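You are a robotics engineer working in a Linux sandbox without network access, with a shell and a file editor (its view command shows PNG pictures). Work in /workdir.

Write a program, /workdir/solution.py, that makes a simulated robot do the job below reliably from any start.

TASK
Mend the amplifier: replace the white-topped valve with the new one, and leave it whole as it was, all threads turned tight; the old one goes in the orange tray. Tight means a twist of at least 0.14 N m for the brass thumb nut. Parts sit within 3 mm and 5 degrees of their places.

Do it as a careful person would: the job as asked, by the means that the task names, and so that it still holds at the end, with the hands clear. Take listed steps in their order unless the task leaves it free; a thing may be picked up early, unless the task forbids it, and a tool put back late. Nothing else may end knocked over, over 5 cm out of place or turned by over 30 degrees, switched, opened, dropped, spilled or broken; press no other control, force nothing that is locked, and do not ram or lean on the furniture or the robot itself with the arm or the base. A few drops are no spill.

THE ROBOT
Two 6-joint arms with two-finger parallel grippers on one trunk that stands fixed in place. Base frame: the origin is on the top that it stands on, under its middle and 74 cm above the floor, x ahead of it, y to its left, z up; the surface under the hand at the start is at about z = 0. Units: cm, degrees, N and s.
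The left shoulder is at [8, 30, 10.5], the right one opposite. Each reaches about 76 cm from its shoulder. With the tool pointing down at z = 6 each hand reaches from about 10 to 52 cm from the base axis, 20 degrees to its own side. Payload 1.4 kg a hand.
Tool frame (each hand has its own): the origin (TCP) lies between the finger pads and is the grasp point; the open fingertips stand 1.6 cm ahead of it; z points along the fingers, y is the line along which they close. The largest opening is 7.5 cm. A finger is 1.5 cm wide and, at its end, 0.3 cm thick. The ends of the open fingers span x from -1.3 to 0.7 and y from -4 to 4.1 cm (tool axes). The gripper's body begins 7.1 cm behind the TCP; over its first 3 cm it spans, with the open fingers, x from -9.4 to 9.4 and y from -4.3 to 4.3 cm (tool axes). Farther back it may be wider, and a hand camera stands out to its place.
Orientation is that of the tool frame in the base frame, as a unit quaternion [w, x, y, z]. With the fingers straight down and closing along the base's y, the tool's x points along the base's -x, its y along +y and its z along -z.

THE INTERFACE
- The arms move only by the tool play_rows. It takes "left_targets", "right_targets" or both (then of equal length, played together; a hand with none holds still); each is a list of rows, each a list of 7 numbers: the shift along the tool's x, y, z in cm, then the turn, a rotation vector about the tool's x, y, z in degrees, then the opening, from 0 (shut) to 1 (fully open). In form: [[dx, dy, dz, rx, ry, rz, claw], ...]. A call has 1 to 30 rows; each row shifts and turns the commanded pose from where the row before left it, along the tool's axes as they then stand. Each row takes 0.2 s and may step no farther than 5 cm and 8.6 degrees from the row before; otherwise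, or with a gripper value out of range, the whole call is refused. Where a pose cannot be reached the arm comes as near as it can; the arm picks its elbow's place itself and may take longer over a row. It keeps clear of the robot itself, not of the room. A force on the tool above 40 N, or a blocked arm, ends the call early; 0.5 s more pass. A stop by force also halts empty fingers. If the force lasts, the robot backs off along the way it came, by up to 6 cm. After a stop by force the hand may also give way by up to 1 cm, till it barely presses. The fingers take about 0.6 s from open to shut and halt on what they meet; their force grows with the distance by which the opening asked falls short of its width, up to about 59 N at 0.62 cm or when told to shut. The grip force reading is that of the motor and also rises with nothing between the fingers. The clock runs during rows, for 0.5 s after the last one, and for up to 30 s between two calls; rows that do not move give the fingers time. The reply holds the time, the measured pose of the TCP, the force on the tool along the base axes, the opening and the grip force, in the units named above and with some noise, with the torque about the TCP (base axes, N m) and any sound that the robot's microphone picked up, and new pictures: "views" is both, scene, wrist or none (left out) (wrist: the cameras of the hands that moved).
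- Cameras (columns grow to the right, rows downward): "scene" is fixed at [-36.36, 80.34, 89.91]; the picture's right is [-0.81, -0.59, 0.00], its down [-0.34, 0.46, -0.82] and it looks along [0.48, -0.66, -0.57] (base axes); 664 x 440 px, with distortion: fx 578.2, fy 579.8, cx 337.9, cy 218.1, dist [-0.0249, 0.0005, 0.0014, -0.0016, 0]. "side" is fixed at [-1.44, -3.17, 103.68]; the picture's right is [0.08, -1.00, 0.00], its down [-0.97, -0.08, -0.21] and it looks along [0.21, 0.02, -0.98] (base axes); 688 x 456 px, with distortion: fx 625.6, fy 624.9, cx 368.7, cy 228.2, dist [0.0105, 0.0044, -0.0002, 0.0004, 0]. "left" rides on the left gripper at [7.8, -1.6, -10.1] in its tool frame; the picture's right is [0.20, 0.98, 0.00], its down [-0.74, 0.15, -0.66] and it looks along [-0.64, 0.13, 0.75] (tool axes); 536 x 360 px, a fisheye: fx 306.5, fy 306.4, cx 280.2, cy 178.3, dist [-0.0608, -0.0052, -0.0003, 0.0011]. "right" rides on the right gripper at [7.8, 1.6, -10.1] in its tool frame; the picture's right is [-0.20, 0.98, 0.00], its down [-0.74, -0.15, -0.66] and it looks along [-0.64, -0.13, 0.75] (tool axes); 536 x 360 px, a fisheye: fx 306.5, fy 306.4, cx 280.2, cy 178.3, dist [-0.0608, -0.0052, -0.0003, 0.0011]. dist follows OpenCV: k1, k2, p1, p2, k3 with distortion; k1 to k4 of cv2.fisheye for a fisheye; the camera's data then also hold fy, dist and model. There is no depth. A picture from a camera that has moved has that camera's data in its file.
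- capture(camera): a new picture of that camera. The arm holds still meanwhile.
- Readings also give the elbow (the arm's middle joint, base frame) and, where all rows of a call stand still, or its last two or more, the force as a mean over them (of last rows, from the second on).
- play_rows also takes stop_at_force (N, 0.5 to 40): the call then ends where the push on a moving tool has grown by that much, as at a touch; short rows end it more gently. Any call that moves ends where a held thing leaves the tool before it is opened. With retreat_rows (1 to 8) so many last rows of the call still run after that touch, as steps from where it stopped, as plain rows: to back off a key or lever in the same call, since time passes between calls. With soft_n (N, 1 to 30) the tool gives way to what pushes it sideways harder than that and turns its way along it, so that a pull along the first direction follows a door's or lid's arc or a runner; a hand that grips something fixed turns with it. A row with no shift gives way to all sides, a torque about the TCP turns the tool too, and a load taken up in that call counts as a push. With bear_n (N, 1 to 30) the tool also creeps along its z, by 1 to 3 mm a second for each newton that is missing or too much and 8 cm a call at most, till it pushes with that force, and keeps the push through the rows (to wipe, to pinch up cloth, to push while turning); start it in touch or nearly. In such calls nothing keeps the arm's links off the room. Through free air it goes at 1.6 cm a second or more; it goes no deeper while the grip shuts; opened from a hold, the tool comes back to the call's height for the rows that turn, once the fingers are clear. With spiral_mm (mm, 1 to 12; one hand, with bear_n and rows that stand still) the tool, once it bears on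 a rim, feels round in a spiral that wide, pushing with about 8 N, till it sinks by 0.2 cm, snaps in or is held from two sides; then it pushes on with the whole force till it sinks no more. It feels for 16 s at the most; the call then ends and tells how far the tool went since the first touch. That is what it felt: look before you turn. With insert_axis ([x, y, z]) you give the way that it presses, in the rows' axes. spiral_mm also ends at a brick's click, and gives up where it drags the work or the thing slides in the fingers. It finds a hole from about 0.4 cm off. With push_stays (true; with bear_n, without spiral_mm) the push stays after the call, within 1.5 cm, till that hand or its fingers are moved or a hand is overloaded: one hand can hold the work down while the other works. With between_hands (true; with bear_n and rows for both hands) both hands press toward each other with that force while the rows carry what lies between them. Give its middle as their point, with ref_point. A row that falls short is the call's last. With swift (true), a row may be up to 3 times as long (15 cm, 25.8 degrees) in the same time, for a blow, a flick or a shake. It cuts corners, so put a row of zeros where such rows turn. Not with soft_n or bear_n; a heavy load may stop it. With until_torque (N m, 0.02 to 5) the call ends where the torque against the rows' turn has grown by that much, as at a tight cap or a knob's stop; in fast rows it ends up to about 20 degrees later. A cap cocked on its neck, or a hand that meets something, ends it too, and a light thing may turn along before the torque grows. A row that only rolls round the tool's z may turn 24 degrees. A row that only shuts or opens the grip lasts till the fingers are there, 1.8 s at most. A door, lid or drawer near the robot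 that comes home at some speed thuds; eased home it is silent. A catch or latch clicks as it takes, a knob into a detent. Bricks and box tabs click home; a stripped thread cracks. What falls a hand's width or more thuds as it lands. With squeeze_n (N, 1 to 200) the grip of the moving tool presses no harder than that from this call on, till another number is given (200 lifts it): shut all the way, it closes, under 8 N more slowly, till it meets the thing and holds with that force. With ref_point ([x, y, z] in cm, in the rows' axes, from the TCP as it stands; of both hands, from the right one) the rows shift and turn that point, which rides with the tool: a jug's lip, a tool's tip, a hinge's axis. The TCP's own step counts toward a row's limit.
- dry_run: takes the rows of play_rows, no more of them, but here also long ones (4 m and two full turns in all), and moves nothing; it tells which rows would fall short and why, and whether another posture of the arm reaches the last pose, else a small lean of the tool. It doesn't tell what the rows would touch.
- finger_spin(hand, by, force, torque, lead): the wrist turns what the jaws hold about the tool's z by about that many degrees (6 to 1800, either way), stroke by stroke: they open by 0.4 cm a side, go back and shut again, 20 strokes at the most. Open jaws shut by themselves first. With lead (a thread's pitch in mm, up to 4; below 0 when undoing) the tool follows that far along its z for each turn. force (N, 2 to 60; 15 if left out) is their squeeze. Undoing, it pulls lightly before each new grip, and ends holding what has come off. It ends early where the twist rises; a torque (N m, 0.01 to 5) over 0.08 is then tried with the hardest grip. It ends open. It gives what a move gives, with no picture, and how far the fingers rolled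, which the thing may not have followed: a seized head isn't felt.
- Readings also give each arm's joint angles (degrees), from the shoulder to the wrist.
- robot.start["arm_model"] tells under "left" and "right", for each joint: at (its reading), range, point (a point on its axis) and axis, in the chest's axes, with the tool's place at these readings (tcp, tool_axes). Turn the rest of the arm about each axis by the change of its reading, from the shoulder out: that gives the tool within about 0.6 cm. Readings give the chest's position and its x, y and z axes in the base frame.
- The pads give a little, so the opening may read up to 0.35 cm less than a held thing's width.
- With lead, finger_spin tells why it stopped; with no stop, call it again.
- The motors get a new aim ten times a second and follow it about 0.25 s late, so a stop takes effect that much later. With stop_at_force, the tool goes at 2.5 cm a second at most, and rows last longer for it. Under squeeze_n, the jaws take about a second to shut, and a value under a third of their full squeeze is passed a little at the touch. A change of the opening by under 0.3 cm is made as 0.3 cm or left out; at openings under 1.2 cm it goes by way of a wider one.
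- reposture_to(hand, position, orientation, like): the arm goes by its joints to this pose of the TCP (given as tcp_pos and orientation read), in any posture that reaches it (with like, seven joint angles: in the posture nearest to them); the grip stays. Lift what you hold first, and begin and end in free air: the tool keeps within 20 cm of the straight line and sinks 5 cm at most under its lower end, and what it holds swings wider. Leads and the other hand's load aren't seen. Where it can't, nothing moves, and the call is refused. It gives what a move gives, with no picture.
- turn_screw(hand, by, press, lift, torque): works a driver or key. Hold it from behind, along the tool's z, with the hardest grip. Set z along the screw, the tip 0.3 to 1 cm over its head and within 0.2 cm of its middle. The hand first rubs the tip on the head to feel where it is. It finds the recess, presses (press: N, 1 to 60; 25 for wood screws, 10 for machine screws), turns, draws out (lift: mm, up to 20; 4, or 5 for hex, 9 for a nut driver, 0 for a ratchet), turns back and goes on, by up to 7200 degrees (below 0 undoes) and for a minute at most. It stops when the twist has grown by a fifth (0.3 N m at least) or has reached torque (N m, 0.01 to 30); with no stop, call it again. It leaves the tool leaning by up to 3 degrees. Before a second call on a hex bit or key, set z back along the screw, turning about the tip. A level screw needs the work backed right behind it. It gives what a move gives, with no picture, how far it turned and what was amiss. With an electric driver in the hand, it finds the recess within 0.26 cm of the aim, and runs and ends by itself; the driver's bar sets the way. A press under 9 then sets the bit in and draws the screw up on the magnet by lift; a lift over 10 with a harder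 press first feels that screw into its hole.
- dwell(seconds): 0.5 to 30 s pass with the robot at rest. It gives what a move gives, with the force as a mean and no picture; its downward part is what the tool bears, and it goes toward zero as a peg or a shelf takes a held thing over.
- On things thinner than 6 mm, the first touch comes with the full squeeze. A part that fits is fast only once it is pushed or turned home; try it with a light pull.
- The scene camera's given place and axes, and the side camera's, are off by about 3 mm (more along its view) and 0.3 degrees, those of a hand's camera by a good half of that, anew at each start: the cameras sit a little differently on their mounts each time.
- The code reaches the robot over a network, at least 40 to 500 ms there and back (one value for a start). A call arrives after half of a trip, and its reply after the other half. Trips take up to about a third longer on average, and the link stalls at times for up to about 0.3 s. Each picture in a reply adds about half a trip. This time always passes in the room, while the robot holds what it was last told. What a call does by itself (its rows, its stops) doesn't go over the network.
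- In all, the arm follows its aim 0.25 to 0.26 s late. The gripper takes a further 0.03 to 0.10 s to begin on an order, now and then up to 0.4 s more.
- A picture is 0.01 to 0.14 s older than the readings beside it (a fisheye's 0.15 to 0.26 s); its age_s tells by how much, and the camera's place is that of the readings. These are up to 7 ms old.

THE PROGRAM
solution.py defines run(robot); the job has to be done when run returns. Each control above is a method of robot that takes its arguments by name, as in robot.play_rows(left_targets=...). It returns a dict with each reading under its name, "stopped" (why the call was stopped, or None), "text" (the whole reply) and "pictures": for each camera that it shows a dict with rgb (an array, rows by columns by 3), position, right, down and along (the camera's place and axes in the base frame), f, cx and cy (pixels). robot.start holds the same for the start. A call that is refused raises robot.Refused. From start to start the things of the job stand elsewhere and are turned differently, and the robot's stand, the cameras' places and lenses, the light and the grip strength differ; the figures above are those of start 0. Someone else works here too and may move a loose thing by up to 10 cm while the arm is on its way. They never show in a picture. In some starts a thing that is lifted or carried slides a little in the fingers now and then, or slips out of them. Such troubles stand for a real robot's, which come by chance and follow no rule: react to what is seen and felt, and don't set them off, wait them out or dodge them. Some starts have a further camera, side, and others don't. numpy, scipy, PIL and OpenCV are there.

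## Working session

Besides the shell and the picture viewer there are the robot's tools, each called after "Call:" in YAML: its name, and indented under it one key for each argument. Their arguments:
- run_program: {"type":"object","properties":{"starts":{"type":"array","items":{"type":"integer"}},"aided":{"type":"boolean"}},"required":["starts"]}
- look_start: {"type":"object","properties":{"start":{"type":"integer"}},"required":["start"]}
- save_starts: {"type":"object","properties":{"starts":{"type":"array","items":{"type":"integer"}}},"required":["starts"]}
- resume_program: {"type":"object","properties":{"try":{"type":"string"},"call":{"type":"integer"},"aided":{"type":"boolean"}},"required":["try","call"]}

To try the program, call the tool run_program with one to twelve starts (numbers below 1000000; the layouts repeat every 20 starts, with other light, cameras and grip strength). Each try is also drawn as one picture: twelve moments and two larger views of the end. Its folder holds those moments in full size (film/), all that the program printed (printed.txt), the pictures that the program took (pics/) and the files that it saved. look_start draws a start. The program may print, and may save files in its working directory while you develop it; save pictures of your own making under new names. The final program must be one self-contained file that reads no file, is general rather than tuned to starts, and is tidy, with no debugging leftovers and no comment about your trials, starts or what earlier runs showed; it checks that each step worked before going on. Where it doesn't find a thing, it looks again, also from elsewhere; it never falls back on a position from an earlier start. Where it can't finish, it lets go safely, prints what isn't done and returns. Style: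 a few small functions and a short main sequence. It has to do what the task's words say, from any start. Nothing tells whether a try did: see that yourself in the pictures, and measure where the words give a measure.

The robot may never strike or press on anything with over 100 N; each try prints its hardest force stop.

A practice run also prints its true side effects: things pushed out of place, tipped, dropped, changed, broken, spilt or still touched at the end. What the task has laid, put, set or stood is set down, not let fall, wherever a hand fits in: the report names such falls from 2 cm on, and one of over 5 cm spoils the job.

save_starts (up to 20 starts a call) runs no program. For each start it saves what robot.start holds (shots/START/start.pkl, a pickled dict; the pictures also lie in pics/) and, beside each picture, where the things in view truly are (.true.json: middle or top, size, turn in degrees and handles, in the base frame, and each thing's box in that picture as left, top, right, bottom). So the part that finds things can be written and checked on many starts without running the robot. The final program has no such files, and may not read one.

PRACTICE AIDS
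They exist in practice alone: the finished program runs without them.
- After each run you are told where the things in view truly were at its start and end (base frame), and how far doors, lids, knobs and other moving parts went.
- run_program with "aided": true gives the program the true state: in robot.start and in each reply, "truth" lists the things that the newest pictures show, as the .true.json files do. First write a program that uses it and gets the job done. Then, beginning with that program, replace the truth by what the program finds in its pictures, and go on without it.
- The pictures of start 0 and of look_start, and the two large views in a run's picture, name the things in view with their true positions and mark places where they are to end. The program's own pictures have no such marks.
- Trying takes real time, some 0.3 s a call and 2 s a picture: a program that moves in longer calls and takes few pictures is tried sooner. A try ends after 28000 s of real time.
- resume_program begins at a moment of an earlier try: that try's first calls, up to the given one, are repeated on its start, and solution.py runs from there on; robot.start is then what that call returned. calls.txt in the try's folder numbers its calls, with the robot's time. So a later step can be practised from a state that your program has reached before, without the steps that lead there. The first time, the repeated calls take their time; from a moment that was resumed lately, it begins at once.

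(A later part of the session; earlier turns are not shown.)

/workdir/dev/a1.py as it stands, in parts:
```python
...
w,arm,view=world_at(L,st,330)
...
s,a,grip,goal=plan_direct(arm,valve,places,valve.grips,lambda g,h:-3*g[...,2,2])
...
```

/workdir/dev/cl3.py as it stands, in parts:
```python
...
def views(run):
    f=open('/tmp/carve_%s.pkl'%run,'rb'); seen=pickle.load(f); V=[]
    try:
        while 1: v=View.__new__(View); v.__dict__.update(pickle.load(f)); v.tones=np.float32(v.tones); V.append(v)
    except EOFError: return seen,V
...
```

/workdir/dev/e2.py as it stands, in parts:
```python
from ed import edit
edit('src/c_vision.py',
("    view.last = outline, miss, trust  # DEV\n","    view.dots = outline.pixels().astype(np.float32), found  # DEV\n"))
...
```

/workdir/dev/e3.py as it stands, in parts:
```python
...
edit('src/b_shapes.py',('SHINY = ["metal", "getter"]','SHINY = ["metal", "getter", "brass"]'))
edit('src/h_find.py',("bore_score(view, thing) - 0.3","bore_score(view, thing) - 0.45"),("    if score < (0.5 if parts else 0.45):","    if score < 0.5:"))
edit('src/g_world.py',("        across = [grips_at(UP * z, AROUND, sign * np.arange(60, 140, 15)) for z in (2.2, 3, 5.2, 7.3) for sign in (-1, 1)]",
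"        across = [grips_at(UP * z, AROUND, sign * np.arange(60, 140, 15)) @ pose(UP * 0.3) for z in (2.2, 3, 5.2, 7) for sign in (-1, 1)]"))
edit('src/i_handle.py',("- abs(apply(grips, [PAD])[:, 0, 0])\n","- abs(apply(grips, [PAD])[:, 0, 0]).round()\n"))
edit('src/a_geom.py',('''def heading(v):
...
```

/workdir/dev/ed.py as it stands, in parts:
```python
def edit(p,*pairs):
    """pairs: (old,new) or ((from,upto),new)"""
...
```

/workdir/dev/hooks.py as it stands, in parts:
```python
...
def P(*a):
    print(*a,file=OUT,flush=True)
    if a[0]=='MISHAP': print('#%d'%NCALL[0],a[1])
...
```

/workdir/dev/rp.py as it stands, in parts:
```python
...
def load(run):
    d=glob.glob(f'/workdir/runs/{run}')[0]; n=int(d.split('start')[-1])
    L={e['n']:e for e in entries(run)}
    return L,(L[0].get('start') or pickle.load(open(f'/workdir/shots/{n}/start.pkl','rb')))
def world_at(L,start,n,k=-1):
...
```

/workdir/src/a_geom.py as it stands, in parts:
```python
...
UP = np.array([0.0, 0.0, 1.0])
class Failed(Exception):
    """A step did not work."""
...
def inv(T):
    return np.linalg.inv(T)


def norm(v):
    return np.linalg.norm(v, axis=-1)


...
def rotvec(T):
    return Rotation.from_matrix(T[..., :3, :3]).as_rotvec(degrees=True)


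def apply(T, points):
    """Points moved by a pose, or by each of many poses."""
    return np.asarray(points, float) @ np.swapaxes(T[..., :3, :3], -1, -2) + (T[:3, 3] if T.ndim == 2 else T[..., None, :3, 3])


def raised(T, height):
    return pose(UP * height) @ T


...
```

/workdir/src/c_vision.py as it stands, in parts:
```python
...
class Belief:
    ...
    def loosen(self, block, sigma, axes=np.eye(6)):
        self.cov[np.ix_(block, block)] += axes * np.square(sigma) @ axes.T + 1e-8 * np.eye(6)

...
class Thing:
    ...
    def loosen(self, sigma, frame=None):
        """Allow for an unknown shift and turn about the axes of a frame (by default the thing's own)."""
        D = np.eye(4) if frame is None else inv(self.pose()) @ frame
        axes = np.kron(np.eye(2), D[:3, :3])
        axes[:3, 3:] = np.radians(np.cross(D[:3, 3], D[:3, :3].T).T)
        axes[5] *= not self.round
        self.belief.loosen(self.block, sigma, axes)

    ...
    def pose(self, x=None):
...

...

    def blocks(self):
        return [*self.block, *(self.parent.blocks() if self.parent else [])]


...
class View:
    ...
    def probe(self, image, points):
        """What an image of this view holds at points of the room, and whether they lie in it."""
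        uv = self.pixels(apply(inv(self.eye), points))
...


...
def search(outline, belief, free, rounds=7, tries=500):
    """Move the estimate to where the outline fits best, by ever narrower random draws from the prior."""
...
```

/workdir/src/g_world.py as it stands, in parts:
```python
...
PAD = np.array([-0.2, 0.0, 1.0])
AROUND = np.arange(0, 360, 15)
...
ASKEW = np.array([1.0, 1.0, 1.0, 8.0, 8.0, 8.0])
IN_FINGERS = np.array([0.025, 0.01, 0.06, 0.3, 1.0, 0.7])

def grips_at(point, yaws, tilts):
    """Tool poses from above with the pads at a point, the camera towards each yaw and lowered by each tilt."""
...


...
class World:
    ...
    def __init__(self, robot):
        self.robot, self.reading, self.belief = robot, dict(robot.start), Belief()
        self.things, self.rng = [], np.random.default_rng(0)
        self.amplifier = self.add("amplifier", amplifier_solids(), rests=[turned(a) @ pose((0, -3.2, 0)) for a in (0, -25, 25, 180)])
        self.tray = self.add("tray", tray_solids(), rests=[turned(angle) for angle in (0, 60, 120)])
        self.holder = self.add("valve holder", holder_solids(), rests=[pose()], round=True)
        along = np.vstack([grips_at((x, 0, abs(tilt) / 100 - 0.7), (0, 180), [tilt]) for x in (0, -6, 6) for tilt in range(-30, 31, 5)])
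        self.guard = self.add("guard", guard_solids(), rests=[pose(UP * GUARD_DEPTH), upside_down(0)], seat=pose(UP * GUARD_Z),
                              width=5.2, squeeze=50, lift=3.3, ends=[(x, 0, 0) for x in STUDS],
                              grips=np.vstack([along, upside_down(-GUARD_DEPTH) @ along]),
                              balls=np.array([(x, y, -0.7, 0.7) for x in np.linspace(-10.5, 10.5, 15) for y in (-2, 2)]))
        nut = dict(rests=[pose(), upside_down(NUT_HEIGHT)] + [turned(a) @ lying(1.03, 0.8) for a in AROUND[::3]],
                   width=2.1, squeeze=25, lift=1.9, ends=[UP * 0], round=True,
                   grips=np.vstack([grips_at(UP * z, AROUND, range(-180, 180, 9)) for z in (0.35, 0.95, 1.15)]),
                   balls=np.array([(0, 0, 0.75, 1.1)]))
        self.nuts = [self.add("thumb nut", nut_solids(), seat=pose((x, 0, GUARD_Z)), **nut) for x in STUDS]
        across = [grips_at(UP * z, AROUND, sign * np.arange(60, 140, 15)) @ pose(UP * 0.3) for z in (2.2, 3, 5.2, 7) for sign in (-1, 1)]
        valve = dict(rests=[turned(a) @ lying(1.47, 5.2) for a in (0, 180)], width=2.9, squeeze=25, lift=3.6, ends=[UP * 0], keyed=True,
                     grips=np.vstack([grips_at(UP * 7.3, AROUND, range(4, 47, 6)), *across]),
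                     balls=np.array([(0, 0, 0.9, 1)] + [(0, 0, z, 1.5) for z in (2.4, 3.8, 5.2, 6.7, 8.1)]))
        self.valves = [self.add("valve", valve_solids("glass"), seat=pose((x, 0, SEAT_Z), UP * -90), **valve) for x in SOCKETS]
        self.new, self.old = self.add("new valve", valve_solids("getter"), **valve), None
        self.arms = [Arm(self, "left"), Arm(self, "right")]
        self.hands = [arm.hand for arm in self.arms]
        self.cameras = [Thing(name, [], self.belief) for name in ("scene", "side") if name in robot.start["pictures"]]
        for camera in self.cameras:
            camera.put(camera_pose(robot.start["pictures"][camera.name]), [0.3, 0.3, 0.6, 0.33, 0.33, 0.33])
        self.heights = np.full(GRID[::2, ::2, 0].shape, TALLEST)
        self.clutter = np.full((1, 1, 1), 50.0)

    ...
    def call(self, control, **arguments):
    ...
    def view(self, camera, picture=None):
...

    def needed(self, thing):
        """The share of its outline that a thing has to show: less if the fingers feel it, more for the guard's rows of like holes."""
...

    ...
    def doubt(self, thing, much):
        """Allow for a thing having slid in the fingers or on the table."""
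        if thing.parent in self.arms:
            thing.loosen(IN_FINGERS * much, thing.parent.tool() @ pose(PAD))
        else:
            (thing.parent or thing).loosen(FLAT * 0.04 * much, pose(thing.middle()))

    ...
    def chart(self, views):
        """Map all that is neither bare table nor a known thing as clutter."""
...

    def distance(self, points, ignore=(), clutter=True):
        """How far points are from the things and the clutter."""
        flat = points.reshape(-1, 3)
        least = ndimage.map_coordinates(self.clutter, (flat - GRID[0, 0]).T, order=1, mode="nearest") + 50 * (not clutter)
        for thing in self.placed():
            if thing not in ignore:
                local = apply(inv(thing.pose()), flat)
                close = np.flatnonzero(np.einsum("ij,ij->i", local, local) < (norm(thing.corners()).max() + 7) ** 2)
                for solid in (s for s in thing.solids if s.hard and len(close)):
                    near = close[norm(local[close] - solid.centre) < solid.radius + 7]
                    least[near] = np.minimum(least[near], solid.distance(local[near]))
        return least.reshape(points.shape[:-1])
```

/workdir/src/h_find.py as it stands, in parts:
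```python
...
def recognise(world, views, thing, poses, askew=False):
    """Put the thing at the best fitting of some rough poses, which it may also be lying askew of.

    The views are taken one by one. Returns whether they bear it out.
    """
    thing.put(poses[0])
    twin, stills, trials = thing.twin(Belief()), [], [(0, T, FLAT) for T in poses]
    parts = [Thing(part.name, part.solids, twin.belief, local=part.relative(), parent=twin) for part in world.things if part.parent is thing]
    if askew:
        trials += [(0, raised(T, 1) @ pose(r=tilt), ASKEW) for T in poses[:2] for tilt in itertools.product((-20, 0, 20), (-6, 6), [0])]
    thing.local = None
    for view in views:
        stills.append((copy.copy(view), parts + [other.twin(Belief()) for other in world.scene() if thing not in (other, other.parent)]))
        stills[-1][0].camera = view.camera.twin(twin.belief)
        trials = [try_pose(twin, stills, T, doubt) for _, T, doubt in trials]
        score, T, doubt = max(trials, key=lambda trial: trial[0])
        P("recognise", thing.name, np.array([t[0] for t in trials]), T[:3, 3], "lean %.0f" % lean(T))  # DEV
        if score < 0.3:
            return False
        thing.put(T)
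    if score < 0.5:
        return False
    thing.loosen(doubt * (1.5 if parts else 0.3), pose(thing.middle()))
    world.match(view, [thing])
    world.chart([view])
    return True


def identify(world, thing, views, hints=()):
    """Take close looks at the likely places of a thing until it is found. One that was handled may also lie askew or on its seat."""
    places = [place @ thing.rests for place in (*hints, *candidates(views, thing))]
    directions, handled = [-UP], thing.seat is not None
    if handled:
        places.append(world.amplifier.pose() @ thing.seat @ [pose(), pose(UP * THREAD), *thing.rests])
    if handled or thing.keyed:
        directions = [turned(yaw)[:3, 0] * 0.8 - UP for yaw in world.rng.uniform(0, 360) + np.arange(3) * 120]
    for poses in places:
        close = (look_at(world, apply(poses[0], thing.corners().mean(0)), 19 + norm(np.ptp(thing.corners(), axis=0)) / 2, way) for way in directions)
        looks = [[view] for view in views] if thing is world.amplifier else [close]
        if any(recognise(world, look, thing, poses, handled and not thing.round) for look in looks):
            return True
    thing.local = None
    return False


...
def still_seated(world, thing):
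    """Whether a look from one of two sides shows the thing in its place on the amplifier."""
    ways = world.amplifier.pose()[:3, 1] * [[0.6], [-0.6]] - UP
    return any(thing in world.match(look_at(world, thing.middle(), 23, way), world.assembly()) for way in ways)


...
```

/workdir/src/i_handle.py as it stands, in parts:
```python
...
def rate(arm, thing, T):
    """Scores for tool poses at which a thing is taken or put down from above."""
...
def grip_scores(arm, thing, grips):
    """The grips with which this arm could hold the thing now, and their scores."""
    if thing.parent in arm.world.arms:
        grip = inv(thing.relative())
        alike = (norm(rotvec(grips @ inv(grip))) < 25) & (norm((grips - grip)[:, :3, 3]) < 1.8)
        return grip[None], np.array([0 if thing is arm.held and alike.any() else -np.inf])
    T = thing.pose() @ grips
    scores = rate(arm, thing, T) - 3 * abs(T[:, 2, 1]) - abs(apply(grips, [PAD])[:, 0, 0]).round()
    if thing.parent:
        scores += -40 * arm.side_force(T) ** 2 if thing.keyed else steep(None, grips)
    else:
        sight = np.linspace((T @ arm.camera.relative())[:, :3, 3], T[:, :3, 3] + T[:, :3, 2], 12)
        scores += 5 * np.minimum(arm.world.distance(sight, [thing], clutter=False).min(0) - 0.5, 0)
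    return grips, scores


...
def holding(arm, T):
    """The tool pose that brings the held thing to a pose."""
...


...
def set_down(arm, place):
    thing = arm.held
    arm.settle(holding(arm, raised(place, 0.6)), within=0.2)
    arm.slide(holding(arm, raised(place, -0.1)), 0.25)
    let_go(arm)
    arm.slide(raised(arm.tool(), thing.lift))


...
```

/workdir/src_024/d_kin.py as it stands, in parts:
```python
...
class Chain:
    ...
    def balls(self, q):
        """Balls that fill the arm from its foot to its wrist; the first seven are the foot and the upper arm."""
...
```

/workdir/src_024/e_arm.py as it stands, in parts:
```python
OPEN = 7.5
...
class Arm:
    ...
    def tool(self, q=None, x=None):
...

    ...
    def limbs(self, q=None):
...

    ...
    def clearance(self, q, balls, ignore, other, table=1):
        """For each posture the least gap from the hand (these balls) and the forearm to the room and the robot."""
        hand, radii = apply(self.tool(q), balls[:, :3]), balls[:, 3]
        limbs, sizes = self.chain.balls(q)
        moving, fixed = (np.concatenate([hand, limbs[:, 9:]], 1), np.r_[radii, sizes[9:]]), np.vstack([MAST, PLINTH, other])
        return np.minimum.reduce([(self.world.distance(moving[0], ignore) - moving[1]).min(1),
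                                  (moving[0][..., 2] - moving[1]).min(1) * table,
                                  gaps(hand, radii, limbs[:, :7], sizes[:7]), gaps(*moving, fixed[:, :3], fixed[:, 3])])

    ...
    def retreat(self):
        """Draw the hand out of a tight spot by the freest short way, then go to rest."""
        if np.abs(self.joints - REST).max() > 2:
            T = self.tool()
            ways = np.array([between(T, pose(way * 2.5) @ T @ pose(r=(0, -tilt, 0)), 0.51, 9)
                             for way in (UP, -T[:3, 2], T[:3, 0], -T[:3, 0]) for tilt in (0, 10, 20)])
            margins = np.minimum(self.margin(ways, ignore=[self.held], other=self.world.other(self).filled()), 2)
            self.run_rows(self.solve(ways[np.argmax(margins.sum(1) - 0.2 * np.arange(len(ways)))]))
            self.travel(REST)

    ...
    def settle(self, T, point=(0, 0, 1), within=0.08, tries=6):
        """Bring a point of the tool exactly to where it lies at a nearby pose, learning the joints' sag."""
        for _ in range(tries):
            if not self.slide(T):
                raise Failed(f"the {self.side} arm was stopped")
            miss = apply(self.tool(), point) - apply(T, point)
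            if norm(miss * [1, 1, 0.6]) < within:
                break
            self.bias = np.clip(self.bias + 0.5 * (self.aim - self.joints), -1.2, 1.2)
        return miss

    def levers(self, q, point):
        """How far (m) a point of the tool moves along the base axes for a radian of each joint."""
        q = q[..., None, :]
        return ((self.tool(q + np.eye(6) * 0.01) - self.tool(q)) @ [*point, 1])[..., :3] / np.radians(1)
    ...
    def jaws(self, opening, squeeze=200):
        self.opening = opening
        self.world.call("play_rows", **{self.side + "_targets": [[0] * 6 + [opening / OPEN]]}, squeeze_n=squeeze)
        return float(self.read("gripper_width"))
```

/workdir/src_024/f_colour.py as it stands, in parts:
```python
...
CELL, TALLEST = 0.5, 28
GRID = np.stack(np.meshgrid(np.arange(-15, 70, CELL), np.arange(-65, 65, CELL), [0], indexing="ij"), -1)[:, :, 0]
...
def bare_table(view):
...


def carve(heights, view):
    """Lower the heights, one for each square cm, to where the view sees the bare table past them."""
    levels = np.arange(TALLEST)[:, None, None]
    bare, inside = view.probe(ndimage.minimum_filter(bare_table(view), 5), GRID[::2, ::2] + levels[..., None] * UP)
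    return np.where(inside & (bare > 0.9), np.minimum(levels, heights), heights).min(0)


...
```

```bash
cd /workdir; grep "leant" runs/025_start2[13]/log.txt | cut -c1-130; cd dev; python3 - <<'E'
from rp import *
import re
for r in ('025_start21','025_start23'):
  L,st=load(r)
  for l in open(f'/workdir/runs/{r}/log.txt'):
    if 'forearm leant' in l:
      n=int(re.search(r'#(\d+)',l).group(1)); w,_,_=world_at(L,st,n); a=w.arms[0]; B=a.limbs()
      print(n,a.joints,L[n]['reply']['left_elbow'],L[n]['reply']['left_tcp_pos'])
      print(' things',np.minimum(9,w.distance(B[:,:3],[a.held],clutter=False)-B[:,3]))
E
cat > e4.py <<'E'
from ed import edit
edit('src/e_arm.py',
('''        """For each posture the least gap from the hand (these balls) and the forearm to the room and the robot."""''','''        """For each posture the least gap from the hand (these balls) and the arm to the room and the robot."""'''),
("""                                  (moving[0][..., 2] - moving[1]).min(1) * table,
""","""                                  (self.world.distance(limbs[:, 2:9], ignore, clutter=False) - sizes[2:9] - 0.5).min(1),
                                  (moving[0][..., 2] - moving[1]).min(1) * table,
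"""),
("            T = self.tool()\n            ways","            T, self.adrift = self.tool(), True\n            ways"),
("""                break
            self.bias = np.clip(self.bias + 0.5 * (self.aim - self.joints), -1.2, 1.2)
        return miss
""","""                break
            self.bias = np.clip(self.bias + 0.5 * (self.aim - self.joints), -1.2, 1.2)
        if norm(miss) > 0.7:
            self.bias *= 0
            raise Failed(f"the {self.side} arm is held up")
"""),
("""        self.world.call("play_rows", **{self.side + "_targets": [[0] * 6 + [opening / OPEN]]}, squeeze_n=squeeze)
""","""        if self.world.call("play_rows", **{self.side + "_targets": [[0] * 6 + [opening / OPEN]]}, squeeze_n=squeeze)["stopped"]:
            self.adrift = True
"""))
edit('src/g_world.py',
("IN_FINGERS =","IN_SOCKET = np.array([0.0, 0.0, 0.0, 0.2, 0.2, 0.0])\nIN_FINGERS ="),
("""        across = [grips_at(UP * z, AROUND, sign * np.arange(60, 140, 15)) @ pose(UP * 0.3) for z in (2.2, 3, 5.2, 7) for sign in (-1, 1)]
""","""        across = [grips_at(UP * z, AROUND, sign * np.arange(60, 140, 15)) @ pose(UP * depth)
                  for z in (2.2, 3, 5.2, 7.3) for sign in (-1, 1) for depth in (0, 0.3)]
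"""),
('''        """Allow for a thing having slid in the fingers or on the table."""
''','''        """Allow for a thing having slid in the fingers or on the table, or leaning in its socket."""
        if thing.keyed and thing.parent is self.amplifier:
            thing.loosen(IN_SOCKET * much)
'''),
("    def distance(self, points,",'''    def avoid(self, points):
        """Map the table under these points as clutter, though no view has shown any there."""
        self.heights = np.maximum(self.heights, 6 * (norm(GRID[::2, ::2, None, :2] - points[:, :2]).min(-1) < 2))
        self.chart([])

    def distance(self, points,'''))
edit('src/i_handle.py',
("""    arm.settle(holding(arm, raised(place, 0.6)), within=0.2)
""","""    try:
        arm.settle(holding(arm, raised(place, 0.6)), within=0.2, tries=4)
    except Failed:
        arm.world.avoid(apply(place, thing.balls[:, :3]))
        raise
"""),
("""    T = thing.pose() @ grips
    scores = rate(arm, thing, T) - 3 * abs(T[:, 2, 1]) - abs(apply(grips, [PAD])[:, 0, 0]).round()
""","""    T, off_centre = thing.pose() @ grips, norm(apply(grips, [PAD])[:, 0, :2])
    scores = rate(arm, thing, T) - 3 * abs(T[:, 2, 1]) + off_centre * (2 if thing.keyed else -1)
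"""))
edit('src/h_find.py',
("    if score < 0.5:\n","    if score < max(0.5, world.needed(thing)):\n"),
("        looks = [[view] for view in views] if thing is world.amplifier else [close]\n","        looks = [close] if views[-1].camera.parent else [[view] for view in views]\n"),
("    ways = world.amplifier.pose()[:3, 1] * [[0.6], [-0.6]] - UP\n","    ways = world.amplifier.pose()[:3, 1] * [[0.6], [-0.6]] - UP\n    world.doubt(thing, 5)\n"))
edit('src/c_vision.py',
("    def blocks(self):\n        return [*self.block,",'''    def waver(self):
        """By how many degrees the turn of the thing is in doubt."""
        draws = np.random.default_rng(0).multivariate_normal(self.belief.mean, self.belief.cov, 30, check_valid="ignore")
        return np.std([rotvec(inv(self.pose()) @ self.pose(x)) for x in draws])

    def blocks(self):
        return [*self.block,'''))
edit('src/f_colour.py',
('''to where the view sees the bare table past them."""
    levels = np.arange(TALLEST)[:, None, None]
    bare, inside = view.probe(ndimage.minimum_filter(bare_table(view), 5), GRID''','''to where the view surely sees the bare table past them."""
    levels, border = np.arange(TALLEST)[:, None, None], max(2, int(1.5 * np.radians(view.camera.waver()) * view.focal[0]))
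    P("  carve", view.camera.name, border)  # DEV
    bare, inside = view.probe(ndimage.minimum_filter(bare_table(view), 2 * border + 1), GRID'''))
E
python3 e4.py; grep -n "= arm.settle\|= self.settle" ../src/*.py; python3 - <<'E'
from rp import *
L,st=load('025_start47')
for n in (8,22,30,60,300,700):
    w,_,_=world_at(L,st,n); t=time.time(); print(n,['%s %.2f'%(c.name,c.waver()) for c in w.cameras+[a.camera for a in w.arms]],'%.2f'%(time.time()-t))
E
```

```text
runs/025_start21/log.txt:  #181 play_rows 411.8 ['the left forearm leant on something, up to 8 N']
runs/025_start21/log.txt:  #182 play_rows 427.7 ['the left forearm leant on something, up to 6 N']
runs/025_start21/log.txt:  #367 play_rows 1004.1 ['the left upper arm leant on something, up to 20 N', 'stopped in row 29 (left ha
runs/025_start23/log.txt:  #487 play_rows 975.6 ['the left upper arm leant on something, up to 18 N', 'stopped in row 12 (left han
runs/025_start23/log.txt:  #488 reposture_to 976.7 ['the left upper arm leant on something, up to 8 N']
181 [  79.37   41.38  125.23  -83.73   77.38 -111.46] [9.6, 10.89, 30.27] [16.54, -24.09, 12.49]
 things [9.   9.   9.   9.   9.   9.   9.   9.   9.   4.17 1.08 1.42 1.33 3.54]
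182 [ 22.95 -15.85  81.01  59.21  89.14 -12.28] [1.2, 32.0, 35.9] [35.67, 18.18, 34.5]
 things [9. 9. 9. 9. 9. 9. 9. 9. 9. 9. 9. 9. 9. 9.]
8 ['scene 0.26', 'side 0.36', 'left 2.24', 'right 2.40'] 0.02
22 ['scene 0.17', 'side 0.30', 'left 0.19', 'right 0.33'] 0.02
30 ['scene 0.16', 'side 0.19', 'left 0.33', 'right 0.17'] 0.02
60 ['scene 0.13', 'side 0.18', 'left 0.28', 'right 0.31'] 0.02
300 ['scene 0.11', 'side 0.18', 'left 0.24', 'right 0.26'] 0.02
700 ['scene 0.12', 'side 0.16', 'left 0.26', 'right 0.25'] 0.02
```

```bash
cd /workdir; ls; wc -l src/*.py
```

```text
dev
pics
runs
shots
solution.py
src
src_024
start0
v
   82 src/a_geom.py
  147 src/b_shapes.py
  264 src/c_vision.py
   66 src/d_kin.py
  241 src/e_arm.py
  108 src/f_colour.py
  170 src/g_world.py
  222 src/h_find.py
  309 src/i_handle.py
  116 src/j_nuts.py
  151 src/k_job.py
 1876 total
```

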